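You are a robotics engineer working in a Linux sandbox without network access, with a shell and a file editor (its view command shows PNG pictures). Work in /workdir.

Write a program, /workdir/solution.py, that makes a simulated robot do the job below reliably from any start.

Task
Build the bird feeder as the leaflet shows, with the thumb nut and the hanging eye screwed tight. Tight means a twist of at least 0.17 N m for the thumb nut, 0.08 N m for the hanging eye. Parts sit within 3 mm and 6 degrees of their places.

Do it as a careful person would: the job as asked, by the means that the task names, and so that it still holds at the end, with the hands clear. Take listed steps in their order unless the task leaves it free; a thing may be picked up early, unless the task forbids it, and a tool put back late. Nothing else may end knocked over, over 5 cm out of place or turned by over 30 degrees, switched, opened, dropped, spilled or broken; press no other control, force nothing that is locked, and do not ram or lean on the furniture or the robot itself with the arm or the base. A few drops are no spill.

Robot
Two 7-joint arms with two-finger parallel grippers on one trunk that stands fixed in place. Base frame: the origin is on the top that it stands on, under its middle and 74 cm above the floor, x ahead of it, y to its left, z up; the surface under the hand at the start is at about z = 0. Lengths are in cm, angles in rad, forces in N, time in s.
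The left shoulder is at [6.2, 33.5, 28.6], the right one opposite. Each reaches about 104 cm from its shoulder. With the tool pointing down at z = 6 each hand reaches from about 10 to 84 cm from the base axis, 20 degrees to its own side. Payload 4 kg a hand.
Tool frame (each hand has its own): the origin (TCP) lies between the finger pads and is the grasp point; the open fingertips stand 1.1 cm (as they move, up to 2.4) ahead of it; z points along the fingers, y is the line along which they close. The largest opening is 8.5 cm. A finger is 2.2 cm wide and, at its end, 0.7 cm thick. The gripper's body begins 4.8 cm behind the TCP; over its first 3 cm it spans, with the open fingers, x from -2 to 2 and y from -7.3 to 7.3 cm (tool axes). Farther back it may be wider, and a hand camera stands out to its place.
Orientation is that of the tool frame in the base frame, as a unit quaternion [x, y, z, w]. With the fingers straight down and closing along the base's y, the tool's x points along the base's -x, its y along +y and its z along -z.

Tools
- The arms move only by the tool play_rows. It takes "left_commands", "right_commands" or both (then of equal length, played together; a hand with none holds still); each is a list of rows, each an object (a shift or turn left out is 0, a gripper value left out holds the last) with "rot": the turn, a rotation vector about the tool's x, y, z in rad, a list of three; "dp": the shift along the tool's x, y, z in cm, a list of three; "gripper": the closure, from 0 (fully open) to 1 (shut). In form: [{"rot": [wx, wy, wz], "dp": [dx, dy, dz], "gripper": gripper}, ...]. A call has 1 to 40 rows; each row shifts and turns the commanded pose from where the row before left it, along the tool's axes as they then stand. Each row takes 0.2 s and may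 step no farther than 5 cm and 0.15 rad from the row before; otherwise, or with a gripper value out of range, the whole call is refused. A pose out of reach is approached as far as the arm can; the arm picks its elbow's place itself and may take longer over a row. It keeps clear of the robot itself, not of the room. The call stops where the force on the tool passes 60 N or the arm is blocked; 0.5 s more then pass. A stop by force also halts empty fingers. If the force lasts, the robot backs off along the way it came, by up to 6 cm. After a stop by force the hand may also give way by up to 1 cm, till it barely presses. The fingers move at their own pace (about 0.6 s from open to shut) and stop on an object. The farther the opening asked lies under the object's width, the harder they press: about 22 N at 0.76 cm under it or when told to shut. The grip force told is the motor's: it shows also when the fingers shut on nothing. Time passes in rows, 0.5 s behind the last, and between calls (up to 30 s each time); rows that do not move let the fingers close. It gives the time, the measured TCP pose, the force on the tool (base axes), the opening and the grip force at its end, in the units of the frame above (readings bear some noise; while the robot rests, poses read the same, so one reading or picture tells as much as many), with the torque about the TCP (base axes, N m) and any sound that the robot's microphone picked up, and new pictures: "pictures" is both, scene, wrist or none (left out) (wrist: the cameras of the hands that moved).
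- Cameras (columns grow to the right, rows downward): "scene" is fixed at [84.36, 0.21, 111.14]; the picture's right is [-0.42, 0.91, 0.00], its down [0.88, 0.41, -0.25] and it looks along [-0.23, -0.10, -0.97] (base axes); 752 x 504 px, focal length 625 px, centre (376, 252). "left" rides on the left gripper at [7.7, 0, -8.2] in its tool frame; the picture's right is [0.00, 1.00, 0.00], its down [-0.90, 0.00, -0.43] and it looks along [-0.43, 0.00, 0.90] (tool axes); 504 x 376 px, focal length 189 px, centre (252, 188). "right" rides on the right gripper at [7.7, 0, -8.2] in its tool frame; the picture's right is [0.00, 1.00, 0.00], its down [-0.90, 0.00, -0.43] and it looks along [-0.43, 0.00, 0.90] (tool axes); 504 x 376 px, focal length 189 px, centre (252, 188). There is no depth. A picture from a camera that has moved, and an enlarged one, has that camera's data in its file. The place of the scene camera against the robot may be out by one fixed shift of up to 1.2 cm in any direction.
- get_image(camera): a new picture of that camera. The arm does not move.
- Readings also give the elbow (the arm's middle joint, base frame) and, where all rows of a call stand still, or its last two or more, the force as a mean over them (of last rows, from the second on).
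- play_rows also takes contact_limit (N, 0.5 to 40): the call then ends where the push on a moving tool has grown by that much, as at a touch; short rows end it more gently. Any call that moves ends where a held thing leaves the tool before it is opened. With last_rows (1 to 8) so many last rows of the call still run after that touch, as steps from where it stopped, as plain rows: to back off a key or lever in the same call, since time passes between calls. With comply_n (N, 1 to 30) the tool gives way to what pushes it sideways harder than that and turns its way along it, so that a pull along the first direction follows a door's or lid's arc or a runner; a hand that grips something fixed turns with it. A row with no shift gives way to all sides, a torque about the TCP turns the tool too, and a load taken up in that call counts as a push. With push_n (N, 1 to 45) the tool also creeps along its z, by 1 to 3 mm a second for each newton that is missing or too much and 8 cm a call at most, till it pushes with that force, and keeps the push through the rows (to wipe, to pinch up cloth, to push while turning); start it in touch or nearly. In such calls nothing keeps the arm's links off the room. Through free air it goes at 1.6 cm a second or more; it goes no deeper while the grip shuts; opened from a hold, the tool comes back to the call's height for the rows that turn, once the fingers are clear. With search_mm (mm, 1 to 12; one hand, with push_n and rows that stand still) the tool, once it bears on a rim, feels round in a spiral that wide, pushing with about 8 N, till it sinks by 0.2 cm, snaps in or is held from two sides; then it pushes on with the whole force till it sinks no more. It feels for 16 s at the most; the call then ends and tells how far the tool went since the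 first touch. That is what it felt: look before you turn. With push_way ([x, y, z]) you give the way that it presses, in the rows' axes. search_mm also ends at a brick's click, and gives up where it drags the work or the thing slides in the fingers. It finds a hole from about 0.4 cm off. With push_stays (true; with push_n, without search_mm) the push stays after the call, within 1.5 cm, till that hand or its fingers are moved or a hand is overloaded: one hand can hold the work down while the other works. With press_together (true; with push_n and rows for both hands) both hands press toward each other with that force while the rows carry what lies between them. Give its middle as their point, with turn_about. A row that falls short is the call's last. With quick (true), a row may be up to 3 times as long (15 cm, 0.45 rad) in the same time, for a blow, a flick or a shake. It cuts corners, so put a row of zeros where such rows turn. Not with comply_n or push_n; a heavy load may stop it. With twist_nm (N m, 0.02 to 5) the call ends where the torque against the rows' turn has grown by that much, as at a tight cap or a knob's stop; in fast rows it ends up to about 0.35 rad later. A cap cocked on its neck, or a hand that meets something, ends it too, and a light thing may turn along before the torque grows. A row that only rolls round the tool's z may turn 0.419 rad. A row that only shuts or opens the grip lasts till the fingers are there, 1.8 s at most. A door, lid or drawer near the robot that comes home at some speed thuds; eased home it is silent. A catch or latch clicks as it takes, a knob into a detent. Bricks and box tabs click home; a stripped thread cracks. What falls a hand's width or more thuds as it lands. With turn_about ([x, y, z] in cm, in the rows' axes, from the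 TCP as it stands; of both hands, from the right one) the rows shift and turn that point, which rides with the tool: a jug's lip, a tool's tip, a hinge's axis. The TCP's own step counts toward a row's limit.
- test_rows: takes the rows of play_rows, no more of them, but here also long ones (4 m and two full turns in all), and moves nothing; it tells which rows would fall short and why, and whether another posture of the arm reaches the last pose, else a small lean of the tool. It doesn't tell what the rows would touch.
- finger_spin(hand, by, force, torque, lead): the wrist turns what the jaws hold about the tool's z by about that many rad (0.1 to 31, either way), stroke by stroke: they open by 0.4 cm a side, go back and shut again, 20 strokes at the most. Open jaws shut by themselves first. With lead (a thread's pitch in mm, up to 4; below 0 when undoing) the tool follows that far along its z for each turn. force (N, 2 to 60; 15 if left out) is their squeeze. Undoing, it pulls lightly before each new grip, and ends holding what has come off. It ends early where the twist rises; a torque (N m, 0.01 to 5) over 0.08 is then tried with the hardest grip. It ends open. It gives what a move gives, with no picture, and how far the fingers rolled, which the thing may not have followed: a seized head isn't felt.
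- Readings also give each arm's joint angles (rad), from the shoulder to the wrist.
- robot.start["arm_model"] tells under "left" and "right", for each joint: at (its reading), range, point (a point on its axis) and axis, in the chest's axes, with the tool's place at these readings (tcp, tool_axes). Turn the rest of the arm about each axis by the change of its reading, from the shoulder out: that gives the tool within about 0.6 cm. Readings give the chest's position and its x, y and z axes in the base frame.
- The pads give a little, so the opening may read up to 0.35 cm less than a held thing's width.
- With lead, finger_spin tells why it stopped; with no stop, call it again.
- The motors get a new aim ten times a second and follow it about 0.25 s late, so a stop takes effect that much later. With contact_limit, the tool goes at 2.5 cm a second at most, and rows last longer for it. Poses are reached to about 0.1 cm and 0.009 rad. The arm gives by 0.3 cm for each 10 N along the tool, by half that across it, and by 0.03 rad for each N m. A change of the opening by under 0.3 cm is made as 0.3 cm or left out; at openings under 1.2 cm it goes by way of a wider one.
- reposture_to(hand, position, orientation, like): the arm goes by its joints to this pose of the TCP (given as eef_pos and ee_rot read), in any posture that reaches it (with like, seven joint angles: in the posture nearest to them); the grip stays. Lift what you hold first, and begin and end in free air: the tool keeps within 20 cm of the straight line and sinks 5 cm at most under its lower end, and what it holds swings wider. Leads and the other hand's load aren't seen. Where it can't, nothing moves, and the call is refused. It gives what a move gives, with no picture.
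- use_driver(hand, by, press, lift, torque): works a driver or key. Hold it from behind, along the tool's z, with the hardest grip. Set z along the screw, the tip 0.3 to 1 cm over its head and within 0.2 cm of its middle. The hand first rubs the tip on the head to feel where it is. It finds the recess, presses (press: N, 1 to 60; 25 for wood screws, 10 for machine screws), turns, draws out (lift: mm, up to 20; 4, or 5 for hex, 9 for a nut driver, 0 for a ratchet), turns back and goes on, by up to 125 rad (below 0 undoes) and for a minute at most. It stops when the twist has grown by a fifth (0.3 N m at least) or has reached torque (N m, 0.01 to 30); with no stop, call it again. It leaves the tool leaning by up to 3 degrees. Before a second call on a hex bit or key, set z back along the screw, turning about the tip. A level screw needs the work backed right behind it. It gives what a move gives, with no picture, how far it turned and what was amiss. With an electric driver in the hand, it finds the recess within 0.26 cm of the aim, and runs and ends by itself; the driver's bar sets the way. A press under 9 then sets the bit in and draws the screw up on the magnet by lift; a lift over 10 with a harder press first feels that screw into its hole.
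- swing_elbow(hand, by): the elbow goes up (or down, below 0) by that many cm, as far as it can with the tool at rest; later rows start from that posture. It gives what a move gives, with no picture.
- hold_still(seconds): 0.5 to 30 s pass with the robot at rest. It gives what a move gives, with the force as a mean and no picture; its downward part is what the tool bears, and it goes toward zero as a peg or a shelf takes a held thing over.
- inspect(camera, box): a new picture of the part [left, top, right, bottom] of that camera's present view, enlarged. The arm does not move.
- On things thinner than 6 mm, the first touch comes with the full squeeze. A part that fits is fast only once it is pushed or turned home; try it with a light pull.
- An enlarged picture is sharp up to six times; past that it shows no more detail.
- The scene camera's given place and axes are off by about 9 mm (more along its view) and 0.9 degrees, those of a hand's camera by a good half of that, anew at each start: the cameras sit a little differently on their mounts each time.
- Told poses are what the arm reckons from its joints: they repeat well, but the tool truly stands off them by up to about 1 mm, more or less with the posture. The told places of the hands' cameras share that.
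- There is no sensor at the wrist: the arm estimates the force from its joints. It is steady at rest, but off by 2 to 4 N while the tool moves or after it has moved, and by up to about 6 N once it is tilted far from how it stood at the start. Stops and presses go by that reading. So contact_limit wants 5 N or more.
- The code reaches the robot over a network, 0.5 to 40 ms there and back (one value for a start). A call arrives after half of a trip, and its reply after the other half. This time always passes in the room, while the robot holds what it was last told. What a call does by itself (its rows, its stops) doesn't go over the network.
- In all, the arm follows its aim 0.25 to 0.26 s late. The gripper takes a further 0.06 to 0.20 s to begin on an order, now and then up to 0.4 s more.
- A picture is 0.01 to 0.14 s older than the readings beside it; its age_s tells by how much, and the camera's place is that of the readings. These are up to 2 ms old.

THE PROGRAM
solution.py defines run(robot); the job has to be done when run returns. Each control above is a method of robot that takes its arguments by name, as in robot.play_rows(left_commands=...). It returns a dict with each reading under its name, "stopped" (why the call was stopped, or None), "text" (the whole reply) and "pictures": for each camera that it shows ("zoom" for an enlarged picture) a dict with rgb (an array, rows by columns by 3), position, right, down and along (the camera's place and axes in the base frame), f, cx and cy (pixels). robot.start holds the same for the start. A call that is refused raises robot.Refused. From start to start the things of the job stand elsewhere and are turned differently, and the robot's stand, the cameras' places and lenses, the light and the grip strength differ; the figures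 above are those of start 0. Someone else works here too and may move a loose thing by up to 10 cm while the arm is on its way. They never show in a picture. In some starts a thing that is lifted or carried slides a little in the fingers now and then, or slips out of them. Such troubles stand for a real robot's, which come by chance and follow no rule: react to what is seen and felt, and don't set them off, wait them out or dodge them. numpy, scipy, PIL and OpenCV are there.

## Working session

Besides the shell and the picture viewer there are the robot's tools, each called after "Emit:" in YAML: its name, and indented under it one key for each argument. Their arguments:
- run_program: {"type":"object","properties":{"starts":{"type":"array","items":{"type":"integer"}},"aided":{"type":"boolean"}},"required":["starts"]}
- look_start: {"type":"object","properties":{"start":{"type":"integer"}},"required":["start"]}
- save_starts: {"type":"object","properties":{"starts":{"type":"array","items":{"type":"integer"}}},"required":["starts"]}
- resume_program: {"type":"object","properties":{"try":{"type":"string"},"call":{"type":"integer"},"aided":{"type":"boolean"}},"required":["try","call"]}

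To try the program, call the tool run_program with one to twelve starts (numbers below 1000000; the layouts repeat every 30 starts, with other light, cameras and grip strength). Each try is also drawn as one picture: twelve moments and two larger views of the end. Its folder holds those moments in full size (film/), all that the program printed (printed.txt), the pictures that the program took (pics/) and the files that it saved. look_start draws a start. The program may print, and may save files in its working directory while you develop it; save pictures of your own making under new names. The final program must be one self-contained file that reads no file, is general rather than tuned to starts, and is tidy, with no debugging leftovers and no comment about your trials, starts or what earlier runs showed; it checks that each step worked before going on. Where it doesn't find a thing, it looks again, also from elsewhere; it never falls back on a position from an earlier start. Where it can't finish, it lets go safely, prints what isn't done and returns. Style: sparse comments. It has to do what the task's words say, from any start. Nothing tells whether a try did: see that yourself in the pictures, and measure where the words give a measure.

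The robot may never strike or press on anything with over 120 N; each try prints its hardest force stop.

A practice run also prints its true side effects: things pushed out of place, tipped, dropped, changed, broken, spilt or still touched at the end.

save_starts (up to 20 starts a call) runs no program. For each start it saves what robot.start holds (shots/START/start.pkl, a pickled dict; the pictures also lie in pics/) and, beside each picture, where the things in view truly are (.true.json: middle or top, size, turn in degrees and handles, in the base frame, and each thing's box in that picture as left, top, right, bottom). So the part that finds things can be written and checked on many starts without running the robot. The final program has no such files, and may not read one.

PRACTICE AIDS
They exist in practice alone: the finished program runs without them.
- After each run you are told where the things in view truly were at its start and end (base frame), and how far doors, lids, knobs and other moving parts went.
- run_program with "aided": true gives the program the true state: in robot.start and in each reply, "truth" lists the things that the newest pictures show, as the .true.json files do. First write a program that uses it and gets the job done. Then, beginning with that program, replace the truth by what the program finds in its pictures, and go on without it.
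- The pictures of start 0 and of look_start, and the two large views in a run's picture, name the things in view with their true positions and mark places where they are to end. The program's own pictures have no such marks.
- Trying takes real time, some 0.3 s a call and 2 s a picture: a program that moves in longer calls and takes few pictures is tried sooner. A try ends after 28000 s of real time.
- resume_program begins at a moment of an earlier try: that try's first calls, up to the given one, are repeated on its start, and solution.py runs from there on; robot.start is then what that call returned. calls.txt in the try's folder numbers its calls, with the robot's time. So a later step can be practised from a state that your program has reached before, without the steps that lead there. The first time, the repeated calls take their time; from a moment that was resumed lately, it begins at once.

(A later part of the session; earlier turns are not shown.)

```bash
cd /workdir && cat dev/x2.py | head -80; grep -n -B12 -A3 "Setback" runs/039_start355/log.txt | cut -c1-200 | head -80; cat runs/039_start355/printed.txt | tail -8
```

```text
import base64, os
import inspect as _insp
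np.set_printoptions(legacy='1.25',suppress=True)
def forces(a): return f"F{np.round(a.reading('force'),1)} M{np.round(a.reading('moment'),2)}"
import builtins; T0=time.time()
LOGFILE=[None]; VIEWS=[0]; CALLS=[0]
def LOG(*a): print('  ',*a,f'#{VIEWS[0]}',file=LOGFILE[0],flush=True)
def record_views(cls):
    old=cls.view
    def view(s,*a,**k):
        v=old(s,*a,**k); rig=s.rig; VIEWS[0]+=1; st=_insp.stack(0); arm=getattr(s,'arm',None)
        pickle.dump(dict(jpg=cv2.imencode('.jpg',v.rgb,[1,97,cv2.IMWRITE_JPEG_SAMPLING_FACTOR,cv2.IMWRITE_JPEG_SAMPLING_FACTOR_444])[1],told=(v.told.p,v.told.R),f=v.f,mid=v.middle,err=(s.error.p,s.error.R),white=s.white,tool=arm and (arm.pose.p,arm.pose.R),gap=arm and arm.gap,balls=v.balls,
          things=[(t.kind,t.pose.p,t.pose.R,t.doubt,t.fitted) for t in rig.things],held=rig.things.index(arm.held) if arm and arm.held else None,by=[f.function for f in st[1:5]],time=rig.state['time'],arm=s.name,truth=rig.state.get('truth')),open(f'v_{VIEWS[0]:03d}.pkl','wb'))
        return v
    cls.view=view
def recorded(fn):
    d=pickle.load(open(fn,'rb')); p,R=d['told']
    v=View(dict(rgb=cv2.imdecode(d['jpg'],1),position=p,right=R[:,0],down=R[:,1],along=R[:,2],f=d['f'],cx=d['mid'][0]+.5,cy=d['mid'][1]+.5),Pose(*d['err']),d['white'],d['tool'] and (Pose(*d['tool']),fingers(d['gap'])),d.get('balls',()))
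    v.things=[Thing(k,Pose(p,R),do,f) for k,p,R,do,f in d['things']]; v.held=None if d['held'] is None else v.things[d['held']]; v.by=d['by']; v.tool=d['tool'] and Pose(*d['tool']); v.time=d['time']; v.gap=d['gap']; v.name=d['arm']; v.truth=d.get('truth')
    return v
def save_state(rig,name,extra=None):
    cam=lambda c:dict(err=(c.error.p,c.error.R),cal=c.calibrated,white=c.white)
    d=dict(things=[(t.kind,t.pose.p,t.pose.R,t.doubt,t.fitted) for t in rig.things],
      arms={n:dict(cam(a.camera),held=rig.things.index(a.held) if a.held else None,hold=(a.hold.p,a.hold.R) if a.held else None,aim=(a.aim.p,a.aim.R),grip=(a.grip.tool.p,a.grip.tool.R,a.grip.width,a.grip.cost,a.grip.final) if a.held else None) for n,a in rig.arms.items()},
      scene=cam(rig.scene),start=rig.first,ground=rig.ground,active=rig.active and rig.active.name,extra=extra,lost={k:(p.p,p.R) for k,p in rig.lost.items()},state={k:v for k,v in rig.state.items() if k!='pictures'})
    pickle.dump(d,open(f'state_{name}.pkl','wb'))
def load_state(rig,d):
    rig.things=[Thing(k,Pose(p,R),do,f) for k,p,R,do,f in d['things']]
    def cam(c,e): c.error=Pose(*e['err']); c.calibrated=e['cal']; c.white=e['white']; c.wide.frame=c.wide.told@c.error
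    cam(rig.scene,d['scene'])
    for n,a in rig.arms.items():
        e=d['arms'][n]; cam(a.camera,e); a.aim=Pose(*e['aim'])
        if e['held'] is not None: a.held=rig.things[e['held']]; a.hold=Pose(*e['hold']); g=e['grip']; a.grip=Grip(Pose(*g[:2]),*g[2:])
    rig.ready=True; rig.ground=d['ground']; rig.active=rig.arms.get(d['active']); rig.lost={k:Pose(*p) for k,p in d['lost'].items()}
class Wrap:
    def __init__(s,robot,start): s.r=robot; s.start=start
    def __getattr__(s,k):
        f=getattr(s.r,k)
        if k=='Refused': return f
        def g(**a):
            try: r=f(**a)
            except s.r.Refused as e: LOG('REFUSED',k,str(e)[:200],np.round(a.get('like',0),2)); raise
            CALLS[0]+=1
            if time.time()-T0>5400: builtins.print('TOO LONG'); raise SystemExit
            if k=='test_rows' and 'fall short' in r['text']: LOG('TEST',r['text'][:400])
            if k=='reposture_to': pass
            if r.get('stopped') and 'changed by as much as was asked' not in r['stopped']: LOG('stopped:',r['stopped'][:200])
            for line in r['text'].splitlines():
                if 'sound' in line.lower() or 'heard' in line.lower(): LOG(line[:150])
            return r
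        return g
def dev_run(robot,state=None,stop=None):
    global Rig, advance, print, STEPS
    import builtins, traceback
    LOGFILE[0]=open('log.txt','w'); record_views(HandCamera); record_views(SceneCamera)
    def print(*a,file=None,**k):
        builtins.print(*a,file=LOGFILE[0],flush=True)
        if file is None: builtins.print(*a,f'#{VIEWS[0]}')
    d=state and pickle.load(open(state,'rb')); RealRig,real_advance=Rig,advance
    if d: STEPS=[[STEPS[d['extra'][0]][k] for k in d['extra'][1]]]+STEPS[d['extra'][0]+1:]; skipped=d['extra'][0]
    def Rig(w):
        rig=RealRig(w); rig.first=dict(w.start)
        if d: rig.state.update(robot.start); rig.state.update(robot.hold_still(seconds=.5)); load_state(rig,d)
        return rig
    def advance(rig,seats):
        n=[k for k,s in enumerate(ALL_STEPS) if seats[0] in s][0]
        save_state(rig,f'{CALLS[0]:03d}',(n,[ALL_STEPS[n].index(s) for s in seats])); LOG('-- call',CALLS[0],'t',rig.state['time'])
        if stop is not None: stop(rig,n)
        real_advance(rig,seats)
    try: main_run(Wrap(robot,d['start'] if d else robot.start))
    except SystemExit: pass
    except Exception: print(traceback.format_exc()[-1500:])
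ALL_STEPS=list(STEPS); main_run=run
122-   lower [0.02 0.03 1.17] [ 1.1 -0.8  1.7] #101
123-   hold 0.91 [-0.   -0.    0.01] [ 0.  0. -0.] 5.01 #102
124-   lower [-0.04  0.13  1.16] [ 0.3 -0.7  2.6] #102
125-   hold 0.9 [ 0.02 -0.01  0.  ] [ 0.   0.2 -0. ] 5.01 #103
126-   lower [-0.01  0.1   1.12] [-0.1  2.3  2.1] #103
127-   hold 0.87 [-0.03  0.   -0.01] [-0.  -0.2  0. ] 5.01 #104
128-   lower [0.03 0.09 1.14] [-0.6  0.9  1.2] #104
129-   hold 0.89 [-0.01 -0.01 -0.  ] [ 0.   0.1 -0. ] 5.01 #105
130-   lower [-0.04  0.09  1.17] [ 1.2 -1.   1.4] #105
131-   hold 0.92 [-0.    0.   -0.01] [-0.   0.1  0. ] 5.01 #106
132-   lower [ 0.02 -0.01  1.18] [-0.2  0.1  2.4] #106
133-   hold 0.86 [0.03 0.01 0.01] [-0.   0.1  0. ] 5.01 #107
134:Setback: the perch does not go in.
135-    #107
136-   -- call 250 t 275.2 #107
137-   base 0.89 [ 0.025 -0.183 -0.04 ] #109
138-   hold 0.85 [ 0.   -0.01  0.  ] [ 0.  0. -0.] 5.01 #110
139-   base 0.83 [-0.011 -0.005 -0.007] #111
140-   lower [ 0.03  0.02 -0.09] [0.1 0.  1.8] #111
141-   hold 0.85 [-0.02 -0.01 -0.01] [ 0.  0. -0.] 5.01 #112
142-   after 0.96 [-0.01  0.06 -0.02] 0.3 t 286.1 #113
143-   -- call 264 t 286.1 #113
144-   TAKE cone right [16. 30.  1.] False 1.0 286.1 #114
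145-   hop 0.0 0.04 295.5 #114
146-   hop 0.01 0.05 300.5 #114
147-   loose cone 0.99 378 [-0.08  0.   -0.11] #117
148-   loose cone 0.02 509 [-0.01 -0.01  0.01] #118
149:Setback: the cone is not where it was.
150-    #118
151-   -- call 279 t 309.1 #118
152-   spots cone [] #119
--
156-   TAKE cone right [25. 26.  1.] False 1.0 318.9 #121
157-   loose cone 0.99 378 [-0.05  0.03 -0.09] #124
158-   loose cone 0.92 508 [-0.    0.01 -0.07] #125
159-   closed 1.8 0.9 [0.04 0.05 0.05] #126
160-   hold 0.84 [-0.    0.08 -0.03] [-0.1 -0.2  0. ] 1.8 #127
161-   -- call 297 t 337.6 #127
162-   base 0.98 [-0.004  0.08   0.068] #129
163-   hold 0.83 [ 0.02 -0.01  0.01] [ 0. -0. -0.] 1.8 #130
164-   base 0.88 [-0.002  0.009  0.063] #131
165-   lower [ 0.01 -0.01 -0.18] [-0.5 -0.9  1.9] #131
166-   hold 0.89 [ 0.01 -0.01  0.  ] [ 0. -0. -0.] 1.8 #132
167-   lower [ 0.    0.04 17.49] [-0.4 -0.9 -0.1] #132
168:Setback: the cone catches on the way down.
169-    #132
170-   -- call 310 t 352.4 #132
171-   base 0.97 [-0.071  0.007  0.008] #134
--
283-   hop 0.03 0.05 612.9 #213
284-   hop 0.01 0.1 616.1 #213
285-   hop 0.02 0.06 619.2 #213
286-   hold 0.92 [-0.01 -0.   -0.  ] [ 0. -0.  0.] 2.49 #216
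287-   -- call 539 t 628.0 #217
288-   TAKE nut left [42.  3.  1.] False 1.0 628.0 #218
289-   loose nut 0.97 170 [-0.14 -0.17 -0.02] #221
290-   loose nut 1.0 167 [ 0.    0.   -0.03] #222
291-   closed 2.49 1.0 [-0.01 -0.02  0.03] #223
292-   hold 0.89 [ 0.06 -0.03  0.22] [-0.1  2.2  0.1] 2.43 #224
293-   -- call 553 t 639.2 #224
294-   stopped: stopped in row 1 (left hand): the held thing left the tool; the commanded pose is now the measured one #224
295:Setback: the nut slipped out of the fingers.
296-    #224
297-   -- call 555 t 640.7 #224
298-   spots nut [] #225
Setback: the perch does not go in. #107
Setback: the cone is not where it was. #118
Setback: the cone catches on the way down. #132
Setback: the nut slipped out of the fingers. #224
The feeder is built. #278
```

```bash
cd /workdir && tail -50 runs/039_start342/log.txt | cut -c1-220
```

```text
   hop 0.02 0.03 811.9 #217
   hop 0.01 0.04 814.8 #217
   hop 0.06 0.02 818.4 #217
   hold 0.92 [-0.01 -0.08  0.04] [ 0.  -0.1  0.4] 2.0 #220
   -- call 603 t 827.1 #221
   TAKE eye right [27.  9.  1.] False 1.0 827.1 #222
   hop 0.03 0.06 832.8 #222
   hop 0.01 0.03 835.5 #222
   loose eye 0.89 396 [0.1  0.09 0.  ] #225
   loose eye 0.98 472 [ 0.01 -0.03 -0.  ] #226
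   closed 2.75 0.98 [-0.02  0.    0.03] #227
   hold 0.96 [-0.01  0.01 -0.01] [-0. -0.  0.] 2.75 #228
   -- call 621 t 846.0 #228
   LAY [27.  9.  0.] 0 #228
   hop 0.03 0.06 856.5 #228
   hop 0.05 0.05 862.7 #228
   hold 0.99 [0.02 0.01 0.01] [-0. -0.  0.] 2.75 #231
   -- call 636 t 870.8 #232
   TAKE eye right [27.  9.  1.] False 1.0 870.8 #233
   hop 0.0 0.09 878.9 #233
   hop 0.04 0.05 883.5 #233
   loose eye 0.95 400 [-0.07 -0.03 -0.03] #236
   loose eye 0.96 432 [ 0.01 -0.03 -0.06] #237
   closed 0.55 0.96 [ 0.03 -0.01  0.01] #238
   hold 1.0 [ 0.03 -0.    0.01] [0.  0.2 0. ] 0.55 #239
   -- call 654 t 893.9 #239
   base 0.92 [-0.011  0.061 -0.086] #241
   rod 0.25 [-0.039  0.018 -0.   ] #241
   hold 0.98 [-0.02 -0.   -0.01] [ 0.  -0.1 -0. ] 0.55 #242
   base 0.81 [ 0.     0.001 -0.077] #243
   rod 0.58 [-0.058  0.005  0.001] #243
   lower [-0.06 -0.07  0.11] [-1.   0.6 -4.4] #243
   hold 0.97 [-0. -0. -0.] [ 0. -0.  0.] 0.55 #244
   stroke 0 True 3.14 [-0.14 -0.28  0.36] 0.55 F[-0.3 -3.9  6.5] M[-0.08  0.29 -0.02] #244
   stroke 1 True 3.14 [-0.11 -0.28 -0.06] 0.55 F[-1.7 -5.   3.4] M[ 0.08  0.19 -0.03] #244
   stroke 2 True 3.14 [-0.12 -0.24 -0.17] 0.55 F[-1.9 -3.2  2.3] M[-0.27  0.17 -0.01] #244
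   stroke 3 True 3.14 [-0.1  -0.24 -0.19] 0.55 F[-1.8 -3.6  1.9] M[-0.37  0.28 -0.11] #244
   stroke 4 True 3.14 [-0.09 -0.18 -0.18] 0.55 F[-3.9 -2.3  3.6] M[-0.2  -0.09  0.06] #244
   stroke 5 True 3.14 [-0.12 -0.21 -0.28] 0.55 F[-2.  -7.7  3.4] M[ 0.4   0.21 -0.16] #244
   stroke 6 True 3.14 [-0.11 -0.16 -0.33] 0.55 F[-2.2 -1.6  1.5] M[ 0.04  0.21 -0.01] #244
   stroke 7 True 3.14 [-0.08 -0.17 -0.35] 0.55 F[-1.5 -2.3  0.9] M[-0.02  0.3  -0.02] #244
   stopped: stopped in row 28 (right hand): the torque grew by the amount asked; the commanded pose is now the measured one #244
   stroke 8 False 3.09 [-0.09 -0.18 -0.3 ] 0.55 F[ 0.3 -0.5  0.7] M[-0.12  0.31  0.04] #244
   on 0.55 F[-2.2 -1.5  4.5] M[-0.12  0.29  0.25] #244
   on 0.61 F[-1.  -2.8  2.6] M[-0.01  0.32  0.42] #244
   on 0.64 F[-2.2 -0.8  2.3] M[-0.2   0.05  0.33] #244
   base 0.98 [ 0.031  0.207 -0.06 ] #245
   rod 0.09 [-0.007  0.003  0.   ] #245
   after 0.98 [-0.08 -0.04 -0.07] 0.0 t 1030.4 #246
The feeder is built.
```

Emit:
run_program:
  starts: [359,419,360,366,375,378,382,384,387,388]
  aided: true

```text
start 359: the program ran to its end; ended at 1374 s after 1604 calls; force stops 0; side effects: none; picture: runs/040_start359/film.png
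truly, at the start (base frame, cm): feeder base middle [23.1, 24.3, 11.3], turned -162.0 degrees; perch middle [47.9, 39.1, 2.3], turned -11.0 degrees; perch middle [27.7, 59.3, 2.3], turned 100.0 degrees; perch middle [19.6, 46.5, 2.3], turned -24.0 degrees; perch middle [22.8, 57.8, 2.3], turned -44.0 degrees; seed cone middle [16.4, 39.1, 1.4], turned -102.0 degrees; port ring middle [6.4, 17.3, 1.6], turned 23.0 degrees; seed tube middle [-2.5, 24.0, 2.8], turned -177.0 degrees; port ring middle [-11.4, 13.0, 1.6], turned -121.0 degrees; seed tube middle [10.9, 6.6, 2.8], turned -66.0 degrees; feeder roof middle [58.9, 50.7, 2.3], turned 165.0 degrees; thumb nut middle [10.5, 46.1, 0.8], turned 177.0 degrees; hanging eye middle [38.6, 66.1, 0.8], turned -91.0 degrees; perch holder middle [34.6, 43.1, 1.1], turned -135.0 degrees; leaflet middle [58.5, 17.0, 13.3], turned -132.0 degrees
truly, at the end (base frame, cm): feeder base middle [23.1, 24.3, 11.3], turned -162.0 degrees; perch middle [-2.7, 15.0, 2.3], turned 159.0 degrees; perch middle [20.3, 18.8, 3.1], turned -27.0 degrees; perch middle [28.7, 21.5, 3.1], turned -117.0 degrees; perch middle [26.0, 29.8, 3.1], turned -27.0 degrees; seed cone middle [16.4, 39.1, 1.4], turned -102.0 degrees; port ring middle [6.4, 17.3, 1.6], turned 23.0 degrees; seed tube middle [-2.5, 24.0, 2.8], turned -177.0 degrees; port ring middle [-11.4, 13.0, 1.6], turned -121.0 degrees; seed tube middle [10.9, 6.6, 2.8], turned -66.0 degrees; feeder roof middle [58.9, 50.7, 2.3], turned 165.0 degrees; thumb nut middle [10.5, 46.1, 0.8], turned 177.0 degrees; hanging eye middle [38.6, 66.1, 0.8], turned -91.0 degrees; perch holder middle [34.6, 43.1, 1.1], turned -135.0 degrees; leaflet middle [58.5, 17.0, 13.3], turned -132.0 degrees
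Setback: no free way to the place. #107
Stopped: the work makes no headway. Not done: perch, cone, ring, tube, ring, tube, roof, nut, eye #694

start 419: the program ran to its end; ended at 1089 s after 768 calls; force stops 0; side effects: none; picture: runs/040_start419/film.png
truly, at the start (base frame, cm): feeder base middle [23.1, 24.3, 11.3], turned -162.0 degrees; perch middle [47.9, 39.1, 2.3], turned -11.0 degrees; perch middle [27.7, 59.3, 2.3], turned 100.0 degrees; perch middle [19.6, 46.5, 2.3], turned -24.0 degrees; perch middle [22.8, 57.8, 2.3], turned -44.0 degrees; port ring middle [6.4, 17.3, 1.6], turned 23.0 degrees; seed tube middle [-2.5, 24.0, 2.8], turned -177.0 degrees; port ring middle [-11.4, 13.0, 1.6], turned -121.0 degrees; seed tube middle [10.9, 6.6, 2.8], turned -66.0 degrees; feeder roof middle [58.8, 50.7, 2.3], turned 165.0 degrees; thumb nut middle [10.4, 46.1, 0.8], turned 177.0 degrees; hanging eye middle [38.6, 66.1, 0.8], turned -91.0 degrees; perch holder middle [34.6, 43.1, 1.1], turned -135.0 degrees; leaflet middle [58.5, 17.0, 13.3], turned -132.0 degrees
truly, at the end (base frame, cm): feeder base middle [23.1, 24.3, 11.3], turned -163.0 degrees; perch middle [17.6, 27.2, 3.1], turned -118.0 degrees; perch middle [20.2, 18.8, 3.1], turned -29.0 degrees; perch middle [28.6, 21.4, 3.1], turned -118.0 degrees; perch middle [26.0, 29.8, 3.1], turned -28.0 degrees; seed cone middle [23.0, 24.3, 2.9], turned -113.0 degrees; port ring middle [23.1, 24.3, 2.4], turned 17.0 degrees; seed tube middle [23.0, 24.4, 6.0], turned -176.0 degrees; port ring middle [23.0, 24.4, 9.7], turned 106.0 degrees; seed tube middle [23.0, 24.3, 13.3], turned -80.0 degrees; feeder roof middle [23.1, 24.3, 17.7], turned -141.0 degrees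; thumb nut middle [23.1, 24.3, 20.7], turned -99.0 degrees; hanging eye middle [23.1, 24.3, 23.8], turned -163.0 degrees
The feeder is built. #253

start 360: the program ran to its end; ended at 655 s after 531 calls; force stops 0; side effects: none; picture: runs/040_start360/film.png
truly, at the start (base frame, cm): feeder base middle [47.5, -17.2, 11.3], turned -43.0 degrees; perch middle [85.2, -30.1, 2.3], turned -78.0 degrees; perch middle [68.1, 5.2, 2.3], turned -7.0 degrees; perch middle [67.9, -30.4, 2.3], turned 50.0 degrees; perch middle [73.5, -0.9, 2.3], turned 155.0 degrees; seed cone middle [35.8, 0.7, 1.4], turned 155.0 degrees; port ring middle [66.7, -5.0, 1.6], turned -46.0 degrees; seed tube middle [33.3, 25.3, 2.8], turned 78.0 degrees; port ring middle [14.7, 11.9, 1.6], turned -95.0 degrees; seed tube middle [54.8, 14.9, 2.8], turned 122.0 degrees; feeder roof middle [80.5, -39.8, 2.3], turned -142.0 degrees; thumb nut middle [47.5, 9.7, 0.8], turned -28.0 degrees; hanging eye middle [57.3, -36.9, 0.8], turned -123.0 degrees; leaflet middle [38.5, -49.9, 13.3], turned 129.0 degrees; perch holder middle [64.3, -20.5, 1.1], turned 135.0 degrees
truly, at the end (base frame, cm): feeder base middle [47.4, -17.2, 11.3], turned -43.0 degrees; perch middle [47.6, -23.4, 3.1], turned 2.0 degrees; perch middle [47.2, -11.0, 3.1], turned 2.0 degrees; perch middle [41.3, -17.4, 3.1], turned 92.0 degrees; perch middle [53.7, -17.0, 3.1], turned -88.0 degrees; seed cone middle [47.4, -17.2, 2.9], turned 144.0 degrees; port ring middle [47.3, -17.2, 9.7], turned 48.0 degrees; seed tube middle [47.4, -17.2, 6.0], turned 65.0 degrees; port ring middle [47.4, -17.2, 2.4], turned 47.0 degrees; seed tube middle [47.4, -17.2, 13.3], turned 79.0 degrees; feeder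 roof middle [47.4, -17.2, 17.6], turned -140.0 degrees; thumb nut middle [42.5, 7.9, 0.8], turned -154.0 degrees; hanging eye middle [57.3, -36.9, 0.8], turned -123.0 degrees; leaflet middle [38.5, -49.9, 13.3], turned 129.0 degrees
Setback: the ring catches on the way down. #127
Setback: the ring catches on the way down. #142
Setback: the ring slipped out of the fingers. #142
Setback: the nut slipped out of the fingers. #221
Setback: there is no room to set the nut down. #230
Setback: there is no room to set the nut down. #230
Setback: there is no room to set the nut down. #230
Setback: there is no room to set the nut down. #230
Setback: there is no room to set the nut down. #230
Setback: there is no room to set the nut down. #230
Setback: there is no room to set the nut down. #230
Setback: there is no room to set the nut down. #230
Setback: there is no room to set the nut down. #230
Stopped: there is no room to set the nut down. Not done: nut, eye #230
Setback: there is no room to set the nut down. #230
Setback: there is no room to set the nut down. #230
Setback: there is no room to set the nut down. #230

start 366: the program ran to its end; ended at 1068 s after 698 calls; force stops 0; side effects: none; picture: runs/040_start366/film.png
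truly, at the start (base frame, cm): feeder base middle [50.9, -9.8, 11.3], turned -118.0 degrees; perch middle [62.6, -2.3, 2.3], turned -74.0 degrees; perch middle [77.1, -21.4, 2.3], turned 108.0 degrees; perch middle [66.4, -15.3, 2.3], turned -76.0 degrees; perch middle [61.0, -24.4, 3.5], turned -147.0 degrees; seed cone middle [71.4, -5.5, 1.4], turned -115.0 degrees; port ring middle [56.8, 7.6, 1.6], turned 78.0 degrees; seed tube middle [30.1, 22.3, 2.8], turned -86.0 degrees; port ring middle [38.8, 10.8, 1.6], turned 99.0 degrees; seed tube middle [20.0, 3.2, 2.8], turned 168.0 degrees; feeder roof middle [72.5, -32.6, 2.3], turned -3.0 degrees; thumb nut middle [46.0, 19.3, 0.8], turned -20.0 degrees; hanging eye middle [84.6, -18.7, 0.8], turned -97.0 degrees; perch holder middle [60.6, -24.5, 1.1], turned 142.0 degrees; leaflet middle [37.6, -49.8, 13.3], turned 150.0 degrees
truly, at the end (base frame, cm): feeder base middle [51.0, -9.7, 11.3], turned -123.0 degrees; perch middle [57.0, -8.4, 3.1], turned -78.0 degrees; perch middle [52.3, -15.7, 3.1], turned -168.0 degrees; perch middle [44.9, -11.0, 3.1], turned -78.0 degrees; perch middle [49.7, -3.6, 3.1], turned 12.0 degrees; seed cone middle [50.9, -9.6, 2.9], turned -147.0 degrees; port ring middle [50.9, -9.6, 2.4], turned 57.0 degrees; seed tube middle [51.0, -9.7, 6.0], turned -133.0 degrees; feeder roof middle [50.9, -9.6, 17.7], turned -10.0 degrees; thumb nut middle [51.0, -9.7, 20.7], turned -32.0 degrees; hanging eye middle [51.0, -9.7, 23.8], turned -107.0 degrees; leaflet middle [37.6, -49.8, 13.3], turned 150.0 degrees
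Setback: the eye slipped out of the fingers. #238
The feeder is built. #268

start 375: the program ran to its end; ended at 1076 s after 745 calls; force stops 0; side effects: none; picture: runs/040_start375/film.png
truly, at the start (base frame, cm): feeder base middle [48.6, 1.5, 11.3], turned 9.0 degrees; perch middle [38.0, -13.3, 2.3], turned 72.0 degrees; perch middle [44.1, -27.4, 2.3], turned -161.0 degrees; perch middle [73.0, -8.3, 2.3], turned 110.0 degrees; perch middle [64.9, -2.5, 2.3], turned 64.0 degrees; seed cone middle [28.2, 21.9, 1.4], turned -79.0 degrees; port ring middle [14.0, 20.7, 1.6], turned -145.0 degrees; seed tube middle [39.1, 16.5, 2.8], turned -25.0 degrees; port ring middle [22.4, 15.1, 1.6], turned -15.0 degrees; seed tube middle [29.0, 4.9, 2.8], turned 130.0 degrees; feeder roof middle [72.6, -34.6, 2.3], turned -83.0 degrees; thumb nut middle [25.5, -2.2, 0.8], turned 60.0 degrees; hanging eye middle [62.6, -20.0, 0.8], turned -106.0 degrees; perch holder middle [53.7, -17.0, 1.1], turned 135.0 degrees; leaflet middle [36.0, -46.8, 13.3], turned 129.0 degrees
truly, at the end (base frame, cm): feeder base middle [48.7, 1.3, 11.3], turned -2.0 degrees; perch middle [44.5, 5.8, 3.1], turned -137.0 degrees; perch middle [53.0, -3.2, 3.1], turned -137.0 degrees; perch middle [44.2, -3.0, 3.1], turned 133.0 degrees; perch middle [53.2, 5.6, 3.1], turned -47.0 degrees; port ring middle [48.7, 1.3, 9.7], turned 178.0 degrees; port ring middle [48.7, 1.4, 2.4], turned 87.0 degrees; seed tube middle [48.7, 1.3, 6.0], turned 161.0 degrees; feeder roof middle [48.7, 1.2, 17.7], turned -100.0 degrees; thumb nut middle [48.7, 1.3, 20.7], turned 18.0 degrees; hanging eye middle [48.7, 1.3, 23.8], turned 73.0 degrees; leaflet middle [36.0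, -46.8, 13.3], turned 129.0 degrees
Setback: the perch slipped out of the fingers. #66
Setback: the perch slipped out of the fingers. #104
The feeder is built. #272

start 378: the program ran to its end; ended at 856 s after 562 calls; force stops 0; side effects: none; picture: runs/040_start378/film.png
truly, at the start (base frame, cm): feeder base middle [55.4, 19.8, 11.3], turned -112.0 degrees; perch middle [35.3, -1.0, 2.3], turned 35.0 degrees; perch middle [48.3, -12.8, 2.3], turned 161.0 degrees; perch middle [54.8, -6.8, 2.3], turned 103.0 degrees; perch middle [51.9, -22.7, 2.3], turned -156.0 degrees; seed cone middle [63.5, 52.4, 1.4], turned -112.0 degrees; port ring middle [43.2, 41.6, 1.6], turned -151.0 degrees; seed tube middle [37.7, 28.6, 2.8], turned -96.0 degrees; port ring middle [31.0, 57.1, 1.6], turned -79.0 degrees; seed tube middle [55.0, 42.5, 2.8], turned -83.0 degrees; feeder roof middle [38.1, -17.6, 2.3], turned -82.0 degrees; thumb nut middle [59.6, 33.9, 0.8], turned -28.0 degrees; hanging eye middle [59.9, -12.5, 0.8], turned -82.0 degrees; leaflet middle [19.0, 4.3, 13.3], turned 89.0 degrees; perch holder middle [47.1, 2.9, 1.1], turned 92.0 degrees
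truly, at the end (base frame, cm): feeder base middle [55.3, 19.8, 11.3], turned -112.0 degrees; perch middle [61.0, 22.2, 3.1], turned 113.0 degrees; perch middle [57.7, 14.1, 3.1], turned 23.0 degrees; perch middle [49.6, 17.3, 3.1], turned 113.0 degrees; perch middle [52.9, 25.5, 3.1], turned -157.0 degrees; seed cone middle [55.3, 19.8, 2.9], turned -149.0 degrees; port ring middle [55.3, 19.8, 9.7], turned -113.0 degrees; seed tube middle [55.3, 19.8, 6.0], turned -29.0 degrees; port ring middle [55.3, 19.8, 2.4], turned -23.0 degrees; seed tube middle [55.3, 19.7, 13.3], turned -91.0 degrees; feeder roof middle [55.3, 19.7, 17.7], turned -89.0 degrees; thumb nut middle [55.3, 19.8, 20.7], turned -45.0 degrees; hanging eye middle [55.3, 19.8, 23.8], turned 23.0 degrees
The feeder is built. #213

start 382: the program ran to its end; ended at 946 s after 690 calls; force stops 0; side effects: none; picture: runs/040_start382/film.png
truly, at the start (base frame, cm): feeder base middle [55.1, -8.7, 11.3], turned -83.0 degrees; perch middle [66.9, -34.4, 2.3], turned -92.0 degrees; perch middle [38.2, -1.1, 3.5], turned 21.0 degrees; perch middle [41.4, -28.1, 2.3], turned 32.0 degrees; perch middle [20.7, -32.2, 2.3], turned -41.0 degrees; seed cone middle [64.7, -26.3, 1.4], turned 159.0 degrees; port ring middle [54.2, -29.4, 1.6], turned -143.0 degrees; seed tube middle [75.2, -34.5, 2.8], turned 95.0 degrees; port ring middle [73.6, -18.5, 1.6], turned 35.0 degrees; seed tube middle [73.8, -8.4, 2.8], turned -132.0 degrees; feeder roof middle [20.1, -8.5, 2.3], turned -83.0 degrees; thumb nut middle [64.8, 7.2, 0.8], turned -79.0 degrees; hanging eye middle [55.5, -21.7, 0.8], turned -77.0 degrees; perch holder middle [39.1, -8.3, 1.1], turned -8.0 degrees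; leaflet middle [24.0, 16.7, 13.3], turned -1.0 degrees
truly, at the end (base frame, cm): feeder base middle [55.1, -8.7, 11.3], turned -83.0 degrees; perch middle [59.9, -12.6, 3.1], turned 52.0 degrees; perch middle [51.2, -13.6, 3.1], turned 142.0 degrees; perch middle [58.9, -3.9, 3.1], turned -39.0 degrees; port ring middle [55.0, -8.6, 9.7], turned 97.0 degrees; port ring middle [55.0, -8.7, 2.4], turned -83.0 degrees; seed tube middle [55.0, -8.7, 6.0], turned -142.0 degrees; feeder roof middle [55.0, -8.7, 17.7], turned 14.0 degrees; thumb nut middle [55.1, -8.7, 20.7], turned -96.0 degrees; hanging eye middle [55.1, -8.7, 23.8], turned -159.0 degrees
Setback: the perch is not where it was. #95
The feeder is built. #253

start 384: the program ran to its end; ended at 1024 s after 705 calls; force stops 0; side effects: none; picture: runs/040_start384/film.png
truly, at the start (base frame, cm): feeder base middle [48.7, -21.8, 11.3], turned 7.0 degrees; perch middle [40.8, -45.2, 2.3], turned -11.0 degrees; perch middle [66.2, -44.6, 2.3], turned -131.0 degrees; perch middle [36.5, -33.6, 2.3], turned -1.0 degrees; perch middle [59.2, -42.1, 2.3], turned 163.0 degrees; seed cone middle [65.5, -36.3, 1.4], turned -146.0 degrees; port ring middle [63.1, -1.0, 1.6], turned -166.0 degrees; seed tube middle [25.1, -6.0, 2.8], turned 48.0 degrees; port ring middle [67.9, -22.7, 1.6], turned -147.0 degrees; seed tube middle [29.1, -17.7, 2.8], turned -88.0 degrees; feeder roof middle [61.9, -62.4, 2.3], turned 122.0 degrees; thumb nut middle [62.3, -15.4, 0.8], turned -167.0 degrees; hanging eye middle [53.3, -36.3, 0.8], turned 123.0 degrees; perch holder middle [51.0, -50.0, 1.1], turned 90.0 degrees; leaflet middle [24.5, -61.7, 13.3], turned 97.0 degrees
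truly, at the end (base frame, cm): feeder base middle [48.6, -21.7, 11.3], turned 5.0 degrees; perch middle [53.3, -25.6, 3.1], turned -130.0 degrees; perch middle [43.8, -17.6, 3.1], turned -130.0 degrees; perch middle [52.6, -16.9, 3.1], turned -40.0 degrees; perch middle [44.6, -26.4, 3.1], turned -41.0 degrees; seed cone middle [48.6, -21.6, 2.9], turned -109.0 degrees; port ring middle [48.5, -21.7, 2.4], turned -176.0 degrees; seed tube middle [48.6, -21.7, 13.3], turned 52.0 degrees; port ring middle [48.6, -21.6, 9.7], turned -176.0 degrees; seed tube middle [48.6, -21.7, 6.0], turned 6.0 degrees; feeder roof middle [48.6, -21.6, 17.7], turned 116.0 degrees; thumb nut middle [48.6, -21.7, 20.7], turned 175.0 degrees; hanging eye middle [48.6, -21.7, 23.8], turned 52.0 degrees; leaflet middle [24.5, -61.7, 13.3], turned 97.0 degrees
Setback: the nut does not come tight. #202
The feeder is built. #242

start 387: the program ran to its end; ended at 900 s after 661 calls; force stops 0; side effects: none; picture: runs/040_start387/film.png
truly, at the start (base frame, cm): feeder base middle [45.1, -11.6, 11.3], turned -141.0 degrees; perch middle [71.2, -23.8, 2.3], turned 177.0 degrees; perch middle [74.7, -29.6, 2.3], turned 79.0 degrees; perch middle [57.3, 7.4, 2.3], turned -6.0 degrees; perch middle [75.2, -16.7, 2.3], turned -115.0 degrees; seed cone middle [30.9, -21.2, 1.4], turned -142.0 degrees; port ring middle [43.2, 7.7, 1.6], turned 141.0 degrees; seed tube middle [47.0, 22.5, 2.8], turned 166.0 degrees; port ring middle [51.4, 13.4, 1.6], turned -131.0 degrees; seed tube middle [22.5, -1.4, 2.8], turned -82.0 degrees; feeder roof middle [68.8, -41.1, 2.3], turned 157.0 degrees; thumb nut middle [64.4, -6.5, 0.8], turned 13.0 degrees; hanging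 eye middle [52.8, -23.3, 0.8], turned 64.0 degrees; leaflet middle [46.4, -51.3, 13.3], turned 147.0 degrees; perch holder middle [64.3, -20.5, 1.1], turned 135.0 degrees
truly, at the end (base frame, cm): feeder base middle [45.1, -11.6, 11.3], turned -141.0 degrees; perch middle [44.5, -17.8, 3.1], turned 174.0 degrees; perch middle [51.3, -12.3, 3.1], turned -97.0 degrees; perch middle [45.8, -5.4, 3.1], turned -6.0 degrees; perch middle [39.0, -10.9, 3.1], turned -96.0 degrees; seed cone middle [45.2, -11.6, 2.9], turned -87.0 degrees; port ring middle [45.1, -11.6, 9.7], turned 129.0 degrees; port ring middle [45.2, -11.5, 2.4], turned -141.0 degrees; seed tube middle [45.1, -11.6, 13.3], turned -74.0 degrees; feeder roof middle [45.1, -11.6, 17.7], turned 150.0 degrees; thumb nut middle [45.1, -11.6, 20.7], turned -25.0 degrees; hanging eye middle [45.1, -11.6, 23.8], turned -96.0 degrees; leaflet middle [46.4, -51.3, 13.3], turned 147.0 degrees
Setback: the ring slipped out of the fingers. #152
The feeder is built. #238

start 388: the program ran to its end; ended at 960 s after 657 calls; force stops 0; side effects: none; picture: runs/040_start388/film.png
truly, at the start (base frame, cm): feeder base middle [46.4, -8.1, 11.3], turned -120.0 degrees; perch middle [60.0, -2.2, 2.3], turned 73.0 degrees; perch middle [33.2, -14.6, 2.3], turned 150.0 degrees; perch middle [58.0, 5.7, 2.3], turned 82.0 degrees; perch middle [73.3, -10.7, 2.3], turned 142.0 degrees; seed cone middle [21.2, -9.5, 1.4], turned -105.0 degrees; port ring middle [15.0, 8.6, 1.6], turned -57.0 degrees; seed tube middle [36.0, 24.7, 2.8], turned -153.0 degrees; port ring middle [18.3, 20.6, 1.6], turned -143.0 degrees; seed tube middle [41.0, 9.4, 2.8], turned -127.0 degrees; feeder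 roof middle [80.4, -27.8, 2.3], turned -176.0 degrees; thumb nut middle [43.6, 16.6, 0.8], turned 71.0 degrees; hanging eye middle [68.1, -21.2, 0.8], turned 121.0 degrees; perch holder middle [57.3, -20.5, 1.1], turned 135.0 degrees; leaflet middle [33.3, -50.5, 13.3], turned 155.0 degrees
truly, at the end (base frame, cm): feeder base middle [46.3, -8.3, 11.3], turned -123.0 degrees; perch middle [52.4, -7.0, 3.1], turned -79.0 degrees; perch middle [45.1, -2.2, 3.1], turned -168.0 degrees; perch middle [40.2, -9.6, 3.1], turned 103.0 degrees; perch middle [47.5, -14.4, 3.1], turned -168.0 degrees; port ring middle [46.2, -8.3, 9.7], turned -124.0 degrees; seed tube middle [46.3, -8.3, 6.0], turned -171.0 degrees; port ring middle [46.3, -8.3, 2.4], turned 146.0 degrees; seed tube middle [46.3, -8.3, 13.3], turned -146.0 degrees; feeder roof middle [46.2, -8.3, 17.7], turned 168.0 degrees; thumb nut middle [46.3, -8.3, 20.7], turned 34.0 degrees; hanging eye middle [46.3, -8.3, 23.8], turned 74.0 degrees; leaflet middle [33.3, -50.5, 13.3], turned 155.0 degrees
The feeder is built. #246
```

```bash
cd /workdir && cat dev/h_plan.py
```

```text
# ---------------------------------------------------------------- choosing grips

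RISE = 7.0
SLANT = 0.65
LEANS = (0, 20, -20, 30, -30, 40, -40, 50, -50, 60, -60)


@dataclass(eq=False)
class Grip:
    """A way to hold a thing: the tool's pose in the thing's frame. A final one can bring it into its seat."""
    tool: Pose
    width: float
    cost: float
    final: bool


def grips(height, width, depth, leans, spins=(0,), cost=0.0):
    """Final grips that pinch a thing's axis at a height, that deep between the fingertips; leans and spins in degrees."""
    found = []
    for (rank, lean), spin in itertools.product(enumerate(leans), spins):
        R = tool_axes(spin * DEG, lean * DEG)
        found.append(Grip(Pose(height * UP - (fingertip(width) - depth) * R[:, 2], R), width, cost + 0.25 * rank, True))
    return found


GRIPS = {
    "perch": grips(4.0, 5.0, 1.2, (22, 32, 14, 42), (90,)) + grips(4.0, 1.2, 1.0, (32, 42), cost=4.0),
    "cone": grips(2.9, 1.8, 0.9, (36, 43)),
    "ring": grips(3.35, 5.9, 1.1, (36, 41), (15, 45, 75)) + grips(3.35, 5.9, 1.1, (36, 41), (0, 30, 60), cost=1.5),
    "tube": grips(3.8, 5.0, 1.3, (36, 43)),
    "roof": grips(3.8, 2.36, 1.0, (0,)) + grips(4.2, 2.36, 0.85, (15, -15), cost=0.5),
    "nut": grips(1.0, 2.5, 0.7, (0,)),
    "eye": grips(2.56, 0.56, 0.9, (0,)),
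}
# Where a thing can be pinched: a point, an axis, the width, and whether it is round about that axis or flat across it.
PINCHES = {
    "perch": [((0, 0, 4), 0, 5.0, False), ((1.9, 0, 4), 0, 1.2, True), ((-1.9, 0, 4), 0, 1.2, True), ((0, 0, 1.8), 0, 1.38, False)],
    "cone": [((0, 0, 2.5), 2, 1.8, True), ((0, 0, 0.2), 2, 4.1, True)],
    "ring": [((0, 0, 1.6), 2, 5.9, True), ((0, 2.7, 1.6), 2, 3.18, False)],
    "tube": [((0, 0, 2.9), 2, 5.0, True), ((0, 2.3, 2.7), 2, 5.47, False)],
    "roof": [((0, 0, 4.0), 2, 2.36, True)],
    "nut": [((0, 0, 1.1), 2, 2.5, True), ((0, 0, 0.55), 2, 2.5, True), ((0, 0, 0.75), 2, 1.5, False)],
    "eye": [((0, 0, 0.8), 2, 2.0, True), ((0, 0, 2.56), 0, 2.7, False), ((0, 0, 2.9), 1, 0.56, False)],
}
# A part that is let go with so much tilt, in degrees, drops flat on its foot.
TIPS = {"cone": (20, 33), "ring": (20,), "tube": (12,), "nut": (20,)}


@functools.cache
def makeshift_grips(kind, up):
    """Grips, as deep as the ground allows, for a thing that has that side up; those with the jaws level cost least."""
    found, up = [], unit(up)
    floor = (SKINS[kind] @ up).min()
    for rank, (point, axis, width, circular) in enumerate(PINCHES[kind]):
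        axis, shut, skin = np.eye(3)[axis], hand_skin(width), hand_skin(width + 0.15)
        side = unit(np.cross(up, axis) + vec(0, 1e-6, 0))
        if circular:
            lines = [about(axis, roll) @ side for roll in ((0, 0.45, -0.45) if abs(axis @ up) < 0.95 else (0,))]
        else:
            lines = [np.cross(side, up) if abs(axis @ up) < 0.15 else axis]
        for line, yaw, lean, (across, depth) in itertools.product(lines, (0, PI), LEANS, ((0, 1.2), (0.65, 0.5), (-0.3, 0.5))):
            ahead = unit(np.cross(line, up))
            R = np.column_stack([ahead, line, np.cross(ahead, line)]) @ tool_axes(yaw, lean * DEG)
            tool = Pose(point - R @ vec(across * np.sign(lean), 0, fingertip(width) - depth), R)
            rise = max(0.0, floor + 0.1 - (tool @ shut @ up).min())
            for more in (0, 0.2, 0.4) if abs(line @ up) < SLANT else ():
                raised = tool.shifted((rise + more) * unit(np.cross(ahead, line)))
                x, _, z = raised.local(point)
                if abs(x) < 0.85 and fingertip(width) - z > 0.25 and distance_to(SOLIDS[kind], raised @ skin, 0.1).min() > 0.02:
                    cost = 0.3 * rank + abs(lean) / 80 + max(0, 0.9 + z - fingertip(width)) + 8 * abs(line @ up)
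                    found.append(Grip(raised, width, cost, False))
                    break
    return found


def symmetries(kind):
    """The turns of an upright thing that leave it the same."""
    count = 2 if kind in ("perch", "eye") else 4 if kind == "ring" else 24
    return [Pose(R=rot_z(2 * PI * k / count)) for k in range(count)]


def rest_of(thing):
    """Which of its rests a thing is in; the upright one is 0, and any other pose comes last."""
    rests, rolled = RESTS[thing.kind], thing.kind not in ROUND and abs(thing.pose.R[2, 0]) > 0.15
    return next((k for k, tilt in enumerate(rests) if abs(tilt * DEG - thing.pose.tilt) < 0.2 and not rolled), len(rests))


@functools.cache
def layings(kind, grip):
    """The best rest in which a thing can be left from a grip, and its poses as it is let go."""
    skin = hand_skin(grip.width)
    for rank, tilt in enumerate(RESTS[kind]):
        for tip in (0,) + TIPS.get(kind, ()) * (rank == 0):
            poses = [resting(kind, tilt + tip, 0) @ Pose(R=rot_z(k * PI / 2)) for k in range(4 if tilt + tip else 1)]
            poses += [resting(kind, 180 - tip, 0) @ Pose(R=rot_z(k * PI)) for k in (0, 1) if kind in ("ring", "tube") and not rank]
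            tools = [(pose, pose @ grip.tool) for pose in poses[::1 if kind in ROUND else 2]]
            drops = [(pose, 0.07 - (tool @ skin)[:, 2].min()) for pose, tool in tools
                     if tool.R[2, 2] < (-0.45 if kind in TIPS else -0.3) and abs(tool.R[2, 1]) < 0.1]
            poses = [pose.shifted(max(drop, 0) * UP) for pose, drop in drops if drop < (0.4 if rank else 0)]
            if poses:
                return rank, poses
    poses = [Pose(R=tool_axes(0, lean * DEG)) @ grip.tool.inverse() for lean in (0, 20, -20, 40, -40)]
    points = np.vstack([SKINS[kind], grip.tool @ skin])
    poses = [pose.shifted(-vec(*(pose @ BOUNDS[kind][0])[:2], (pose @ points)[:, 2].min())) for pose in poses]
    return len(RESTS[kind]), [min(poses, key=lambda pose: (pose @ BOUNDS[kind][0])[2])]


def settled(kind, pose):
    """How a thing lies once it has been let go."""
    if kind in ("ring", "tube") and pose.tilt > 2.5:
        return Pose((pose @ (2 * BOUNDS[kind][0])) * vec(1, 1, 0))
    return Pose(pose.p * vec(1, 1, 0)) if kind in TIPS and 0.05 < pose.tilt < 0.7 else pose


@dataclass
class Visit:
    """A way down to where a thing is taken or left. place: the thing's pose there."""
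    arm: Arm
    thing: Thing
    legs: list
    place: Pose
    cost: float
    grip: Grip = None
    seat: Seat = None
    aside: bool = False

    @property
    def tool(self):
        return self.legs[1].pose


def ease(arm, tool):
    """A rough cost of a pose for an arm; infinite where it is plainly out of reach."""
    line = tool.p - arm.chain.wrist * tool.R[:, 2] - arm.chain.shoulder
    span = norm(line)
    if tool.R[2, 2] > -0.3 or abs(tool.R[2, 1]) > SLANT or not 26 < span < arm.chain.upper + arm.chain.fore - 0.8:
        return math.inf
    return ((span - 52) / 20) ** 2 + 0.1 * abs(wrap(tool.yaw - arm.pose.yaw)) + 2 * max(0, unit(line) @ tool.R[:, 2] - 0.2)


def good_visits(visits, enough):
    """The first few visits that can be made, the likeliest first."""
    for visit in sorted((v for v in visits if v.cost < math.inf), key=lambda v: v.cost):
        arm, legs = visit.arm, visit.legs
        if any(other is arm and tool.apart(visit.tool) < 5 for other, tool in arm.rig.barred):
            continue
        if enough and arm.tool_clear([visit.tool], legs[1]) and len(arm.chain.postures(visit.tool)[0]):
            costs = arm.postures_for(legs)[1]
            if len(costs) and arm.way_clear(legs[0].pose, legs):
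                visit.cost += costs.min() + (0 if arm.tool_clear([visit.tool], replace(legs[1], room=1.0)) else 0.6)
                enough -= 1
                yield visit


def best_visit(visits, enough):
    return min(good_visits(visits, enough), key=lambda visit: visit.cost, default=None)


def on_rod(rig, thing):
    return norm((thing.centre - rig.base.pose.p)[:2]) < 2.6


def half_turn(tool, thing):
    return [Leg(tool @ Pose(R=rot_z(roll)), 4.0, 0.2, spare=(thing,)) for roll in (PI / 2, PI, PI + 0.3)]


def in_the_dark(arm, thing, tool):
    """Whether something stands between the hand's camera and the thing on the way down."""
    eye = tool @ arm.camera.mount.p
    lines = np.vstack([np.linspace(thing.centre, eye + rise * UP, 12)[1:] for rise in (0, RISE)])
    others = [other for other in arm.rig.loose() if other is not thing and other.kind not in FIXTURES]
    return any(other.distance(lines, 0.5).min() < 0.4 for other in others)


def ways_to_take(arm, thing, grip):
    rise = max(RISE, ROD_TOP + 4 - thing.centre[2]) if on_rod(arm.rig, thing) else RISE
    spun = thing.pose.tilt < 0.3 if grip.final else thing.level and thing.kind in ROUND
    for symmetry in symmetries(thing.kind if grip.final else "nut") if spun else [Pose()]:
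        tool = thing.pose @ symmetry @ grip.tool
        cost = grip.cost + ease(arm, tool)
        cost += 2.5 * (cost < math.inf and in_the_dark(arm, thing, tool))
        for margin, room, extra in ((1.0, 0.3, 0.0), (0.5, 0.3, 1.0), (0.4, 0.05, 4.0)) if cost < math.inf else ():
            gap = min(grip.width + 2 * margin, OPEN)
            legs = [Leg(tool.shifted(rise * UP), gap, 1.0), Leg(tool, gap, room, spare=(thing,), table=0.06),
                    Leg(tool, grip.width, room / 3, spare=(thing,), table=0.06)] + half_turn(tool, thing) * thing.fitted
            yield Visit(arm, thing, legs, thing.pose, cost + extra, grip)


def visit_to_take(arm, thing, grip, enough=3):
    return best_visit(ways_to_take(arm, thing, grip), enough)


def visit_to_seat(arm, thing, hold, width, seats, enough=3):
    base, visits = arm.rig.base, []
    for seat in seats:
        for symmetry in symmetries("nut" if seat.kind == "eye" else seat.kind):
            place = base.pose @ seat.pose @ symmetry
            tool = place @ hold.inverse()
            rise = RISE if seat.kind == "perch" else ROD_TOP + RISE - place.p[2]
            legs = [Leg(tool.shifted(rise * UP), width, 1.0, hold @ SKINS[seat.kind], (thing,)),
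                    Leg(tool, width + 1.0, 0.2, spare=(thing,)),
                    Leg(tool @ Pose((0, 0, -6)), width + 1.0, 0.2, spare=(thing,))]
            if seat.kind in SCREWED:
                legs[2:] = half_turn(tool, thing)
            visits.append(Visit(arm, thing, legs, place, (ease(arm, tool) + ease(arm, legs[0].pose)) / 2, seat=seat))
    return best_visit(visits, enough)


def visits_to_lay(arm, thing, hold, width, places):
    for place in places:
        tool = place @ hold.inverse()
        legs = [Leg(tool.shifted(RISE * UP), width, 1.0, hold @ SKINS[thing.kind], (thing,)),
                Leg(tool, min(width + 2.0, OPEN), 1.0, spare=(thing,), table=-0.15)]
        yield Visit(arm, thing, legs, place, ease(arm, tool))


def table_points(rig, margin, step):
    """A grid over the part of the table where things have been seen."""
    hull = cv2.convexHull(np.array(rig.ground or [(25, -40), (25, 40), (65, 40), (65, -40)], np.float32))
    grid = itertools.product(np.arange(-30, 100, step), np.arange(-90, 90, step))
    return np.array([(x, y, 1.5) for x, y in grid if cv2.pointPolygonTest(hull, (x, y), True) > -margin]).reshape(-1, 3)


def free_spots(rig, thing):
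    """Open places on the table, with the room round each."""
    spots = table_points(rig, -1.5, 3.0)
    room = np.min([other.distance(spots, 20) - other.doubt for other in rig.things if other is not thing], 0)
    room -= np.linalg.norm(SKINS[thing.kind][:, :2], axis=1).max()
    return [(spot * vec(1, 1, 0), min(r, 9.0)) for spot, r in zip(spots, room) if r > 2.5]


def good_spots(rig, thing, arm, takers, count):
    """A few roomy places, well apart, that are handy for an arm and for one of those that take over."""
    def remoteness(spot, a):
        return ((norm((spot - a.chain.shoulder)[:2]) - 47) / 16) ** 2

    def cost(spot, room):
        return remoteness(spot, arm) + min(remoteness(spot, a) for a in takers) - room / 2.5

    chosen = []
    for spot, _ in sorted(free_spots(rig, thing), key=lambda entry: cost(*entry)):
        if len(chosen) < count and all(norm(spot - other) > 7 for other in chosen):
            chosen.append(spot)
    return chosen


def places_at(kind, grip, spot):
    return [Pose(spot, rot_z(yaw)) @ pose for yaw in np.arange(18) * PI / 9 for pose in layings(kind, grip)[1]]


def takings(rig, thing, below, enough):
    """Visits to take a thing in makeshift grips that can leave it in a rest under below; the better rests first."""
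    visits = []
    for grip in makeshift_grips(thing.kind, tuple(thing.pose.R[2].round(2) + 0.0)):
        rank = layings(thing.kind, grip)[0]
        for arm in rig.workers() if rank < below else ():
            visits += [replace(v, cost=v.cost + 10 * rank + (arm is not rig.active)) for v in ways_to_take(arm, thing, grip)]
    tried = []
    for visit in sorted(visits, key=lambda visit: visit.cost):
        if len(tried) < enough and all(other.arm is not visit.arm or other.tool.apart(visit.tool) > 4 for other in tried):
            if best_visit([visit], 1):
                tried.append(visit)
                yield visit


class Planner:
    """Finds which hand takes which thing for a step, and where the thing is set down between."""

    def __init__(self, rig, seats):
        self.rig, self.seats, self.kind = rig, seats, seats[0].kind
        self.endings = {}

    def ending(self, arm, grip, thing):
        """The cost of seating the thing from a grip, or None."""
        if (arm, grip) not in self.endings:
            visit = visit_to_seat(arm, thing, grip.tool.inverse(), grip.width, self.seats, 2)
            self.endings[arm, grip] = visit.cost + arm.vain_grips.count(grip) if visit else None
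        return self.endings[arm, grip]

    def direct(self, thing, enough=3):
        """Takings from which the thing goes straight to its seat."""
        found = []
        for arm in self.rig.workers() if thing.pose.tilt < 0.3 else ():
            fitting = (grip for grip in GRIPS[self.kind] if self.ending(arm, grip, thing) is not None)
            visits = filter(None, (visit_to_take(arm, thing, grip, enough) for grip in fitting))
            for visit in itertools.islice(visits, enough):
                visit.cost += self.endings[arm, visit.grip]
                found.append(visit)
        return found

    def relay(self, arm, thing, hold, grip, effort=10):
        """A visit that sets a thing down where it is a step nearer to its seat."""
        finishers = [a for a in self.rig.workers() if any(self.ending(a, g, thing) is not None for g in GRIPS[self.kind])]
        for spot in good_spots(self.rig, thing, arm, finishers, effort) if finishers else ():
            visits = visits_to_lay(arm, thing, hold, grip.width, places_at(self.kind, grip, spot))
            for visit in good_visits(visits, 1 + effort // 2):
                with self.rig.supposing(thing, settled(self.kind, visit.place)):
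                    if self.direct(thing, 1) or self.onward(thing, rest_of(thing), 2):
                        return visit
        return None

    def onward(self, thing, below, effort=10):
        """A taking from which the thing can be set down in a rest under below, a step nearer to its seat."""
        visits = takings(self.rig, thing, min(below, len(RESTS[self.kind])), effort)
        return next((v for v in visits if self.relay(v.arm, thing, v.grip.tool.inverse(), v.grip, effort)), None)

    def shifting(self, thing):
        """Any taking, to leave the thing in the open however it falls."""
        return next((replace(visit, aside=True) for visit in takings(self.rig, thing, math.inf, 1)), None)

    def clearing(self, thing):
        """A taking of a part that stands in the way of another."""
        others = [other for other in self.rig.loose() if other.kind not in FIXTURES and 0 < norm(other.centre - thing.centre) < 20]
        others.sort(key=lambda other: norm(other.centre - thing.centre))
        for group in [[other] for other in others] + [others]:
            with contextlib.ExitStack() as stack:
                for other in group:
                    stack.enter_context(self.rig.supposing(other, Pose(-100 * UP)))
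                helps = self.shifting(thing)
            visit = helps and next(filter(None, map(self.shifting, group)), None)
            if visit:
                return visit
        return None

    def choose(self, things):
        """The best visit to take one of the things, or else what is in their way.
        One that has fallen into the feeder comes first, then the most awkward."""
        things = [thing for thing in things if norm((thing.centre - self.rig.base.pose.p)[:2]) < 8] or things
        active = self.rig.active
        for caution in (1.0, 0.4):
            with self.rig.supposing():
                self.rig.caution, self.endings = caution, {}
                visits = [min(found, key=lambda v: v.cost + (v.arm is not active)) for found in map(self.direct, things) if found]
                if visits:
                    return max(visits, key=lambda visit: visit.cost - 2 * (visit.arm is not active))
                ways = (lambda thing: self.onward(thing, rest_of(thing) + 1),) + (self.shifting, self.clearing) * (caution < 1)
                visit = next(filter(None, (way(thing) for way in ways for thing in things)), None)
                if visit:
                    return visit
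        self.rig.barred.clear()
        for thing in things:
            self.rig.refute(thing)
        raise Stuck(f"no way to take the {self.kind} is free")
```

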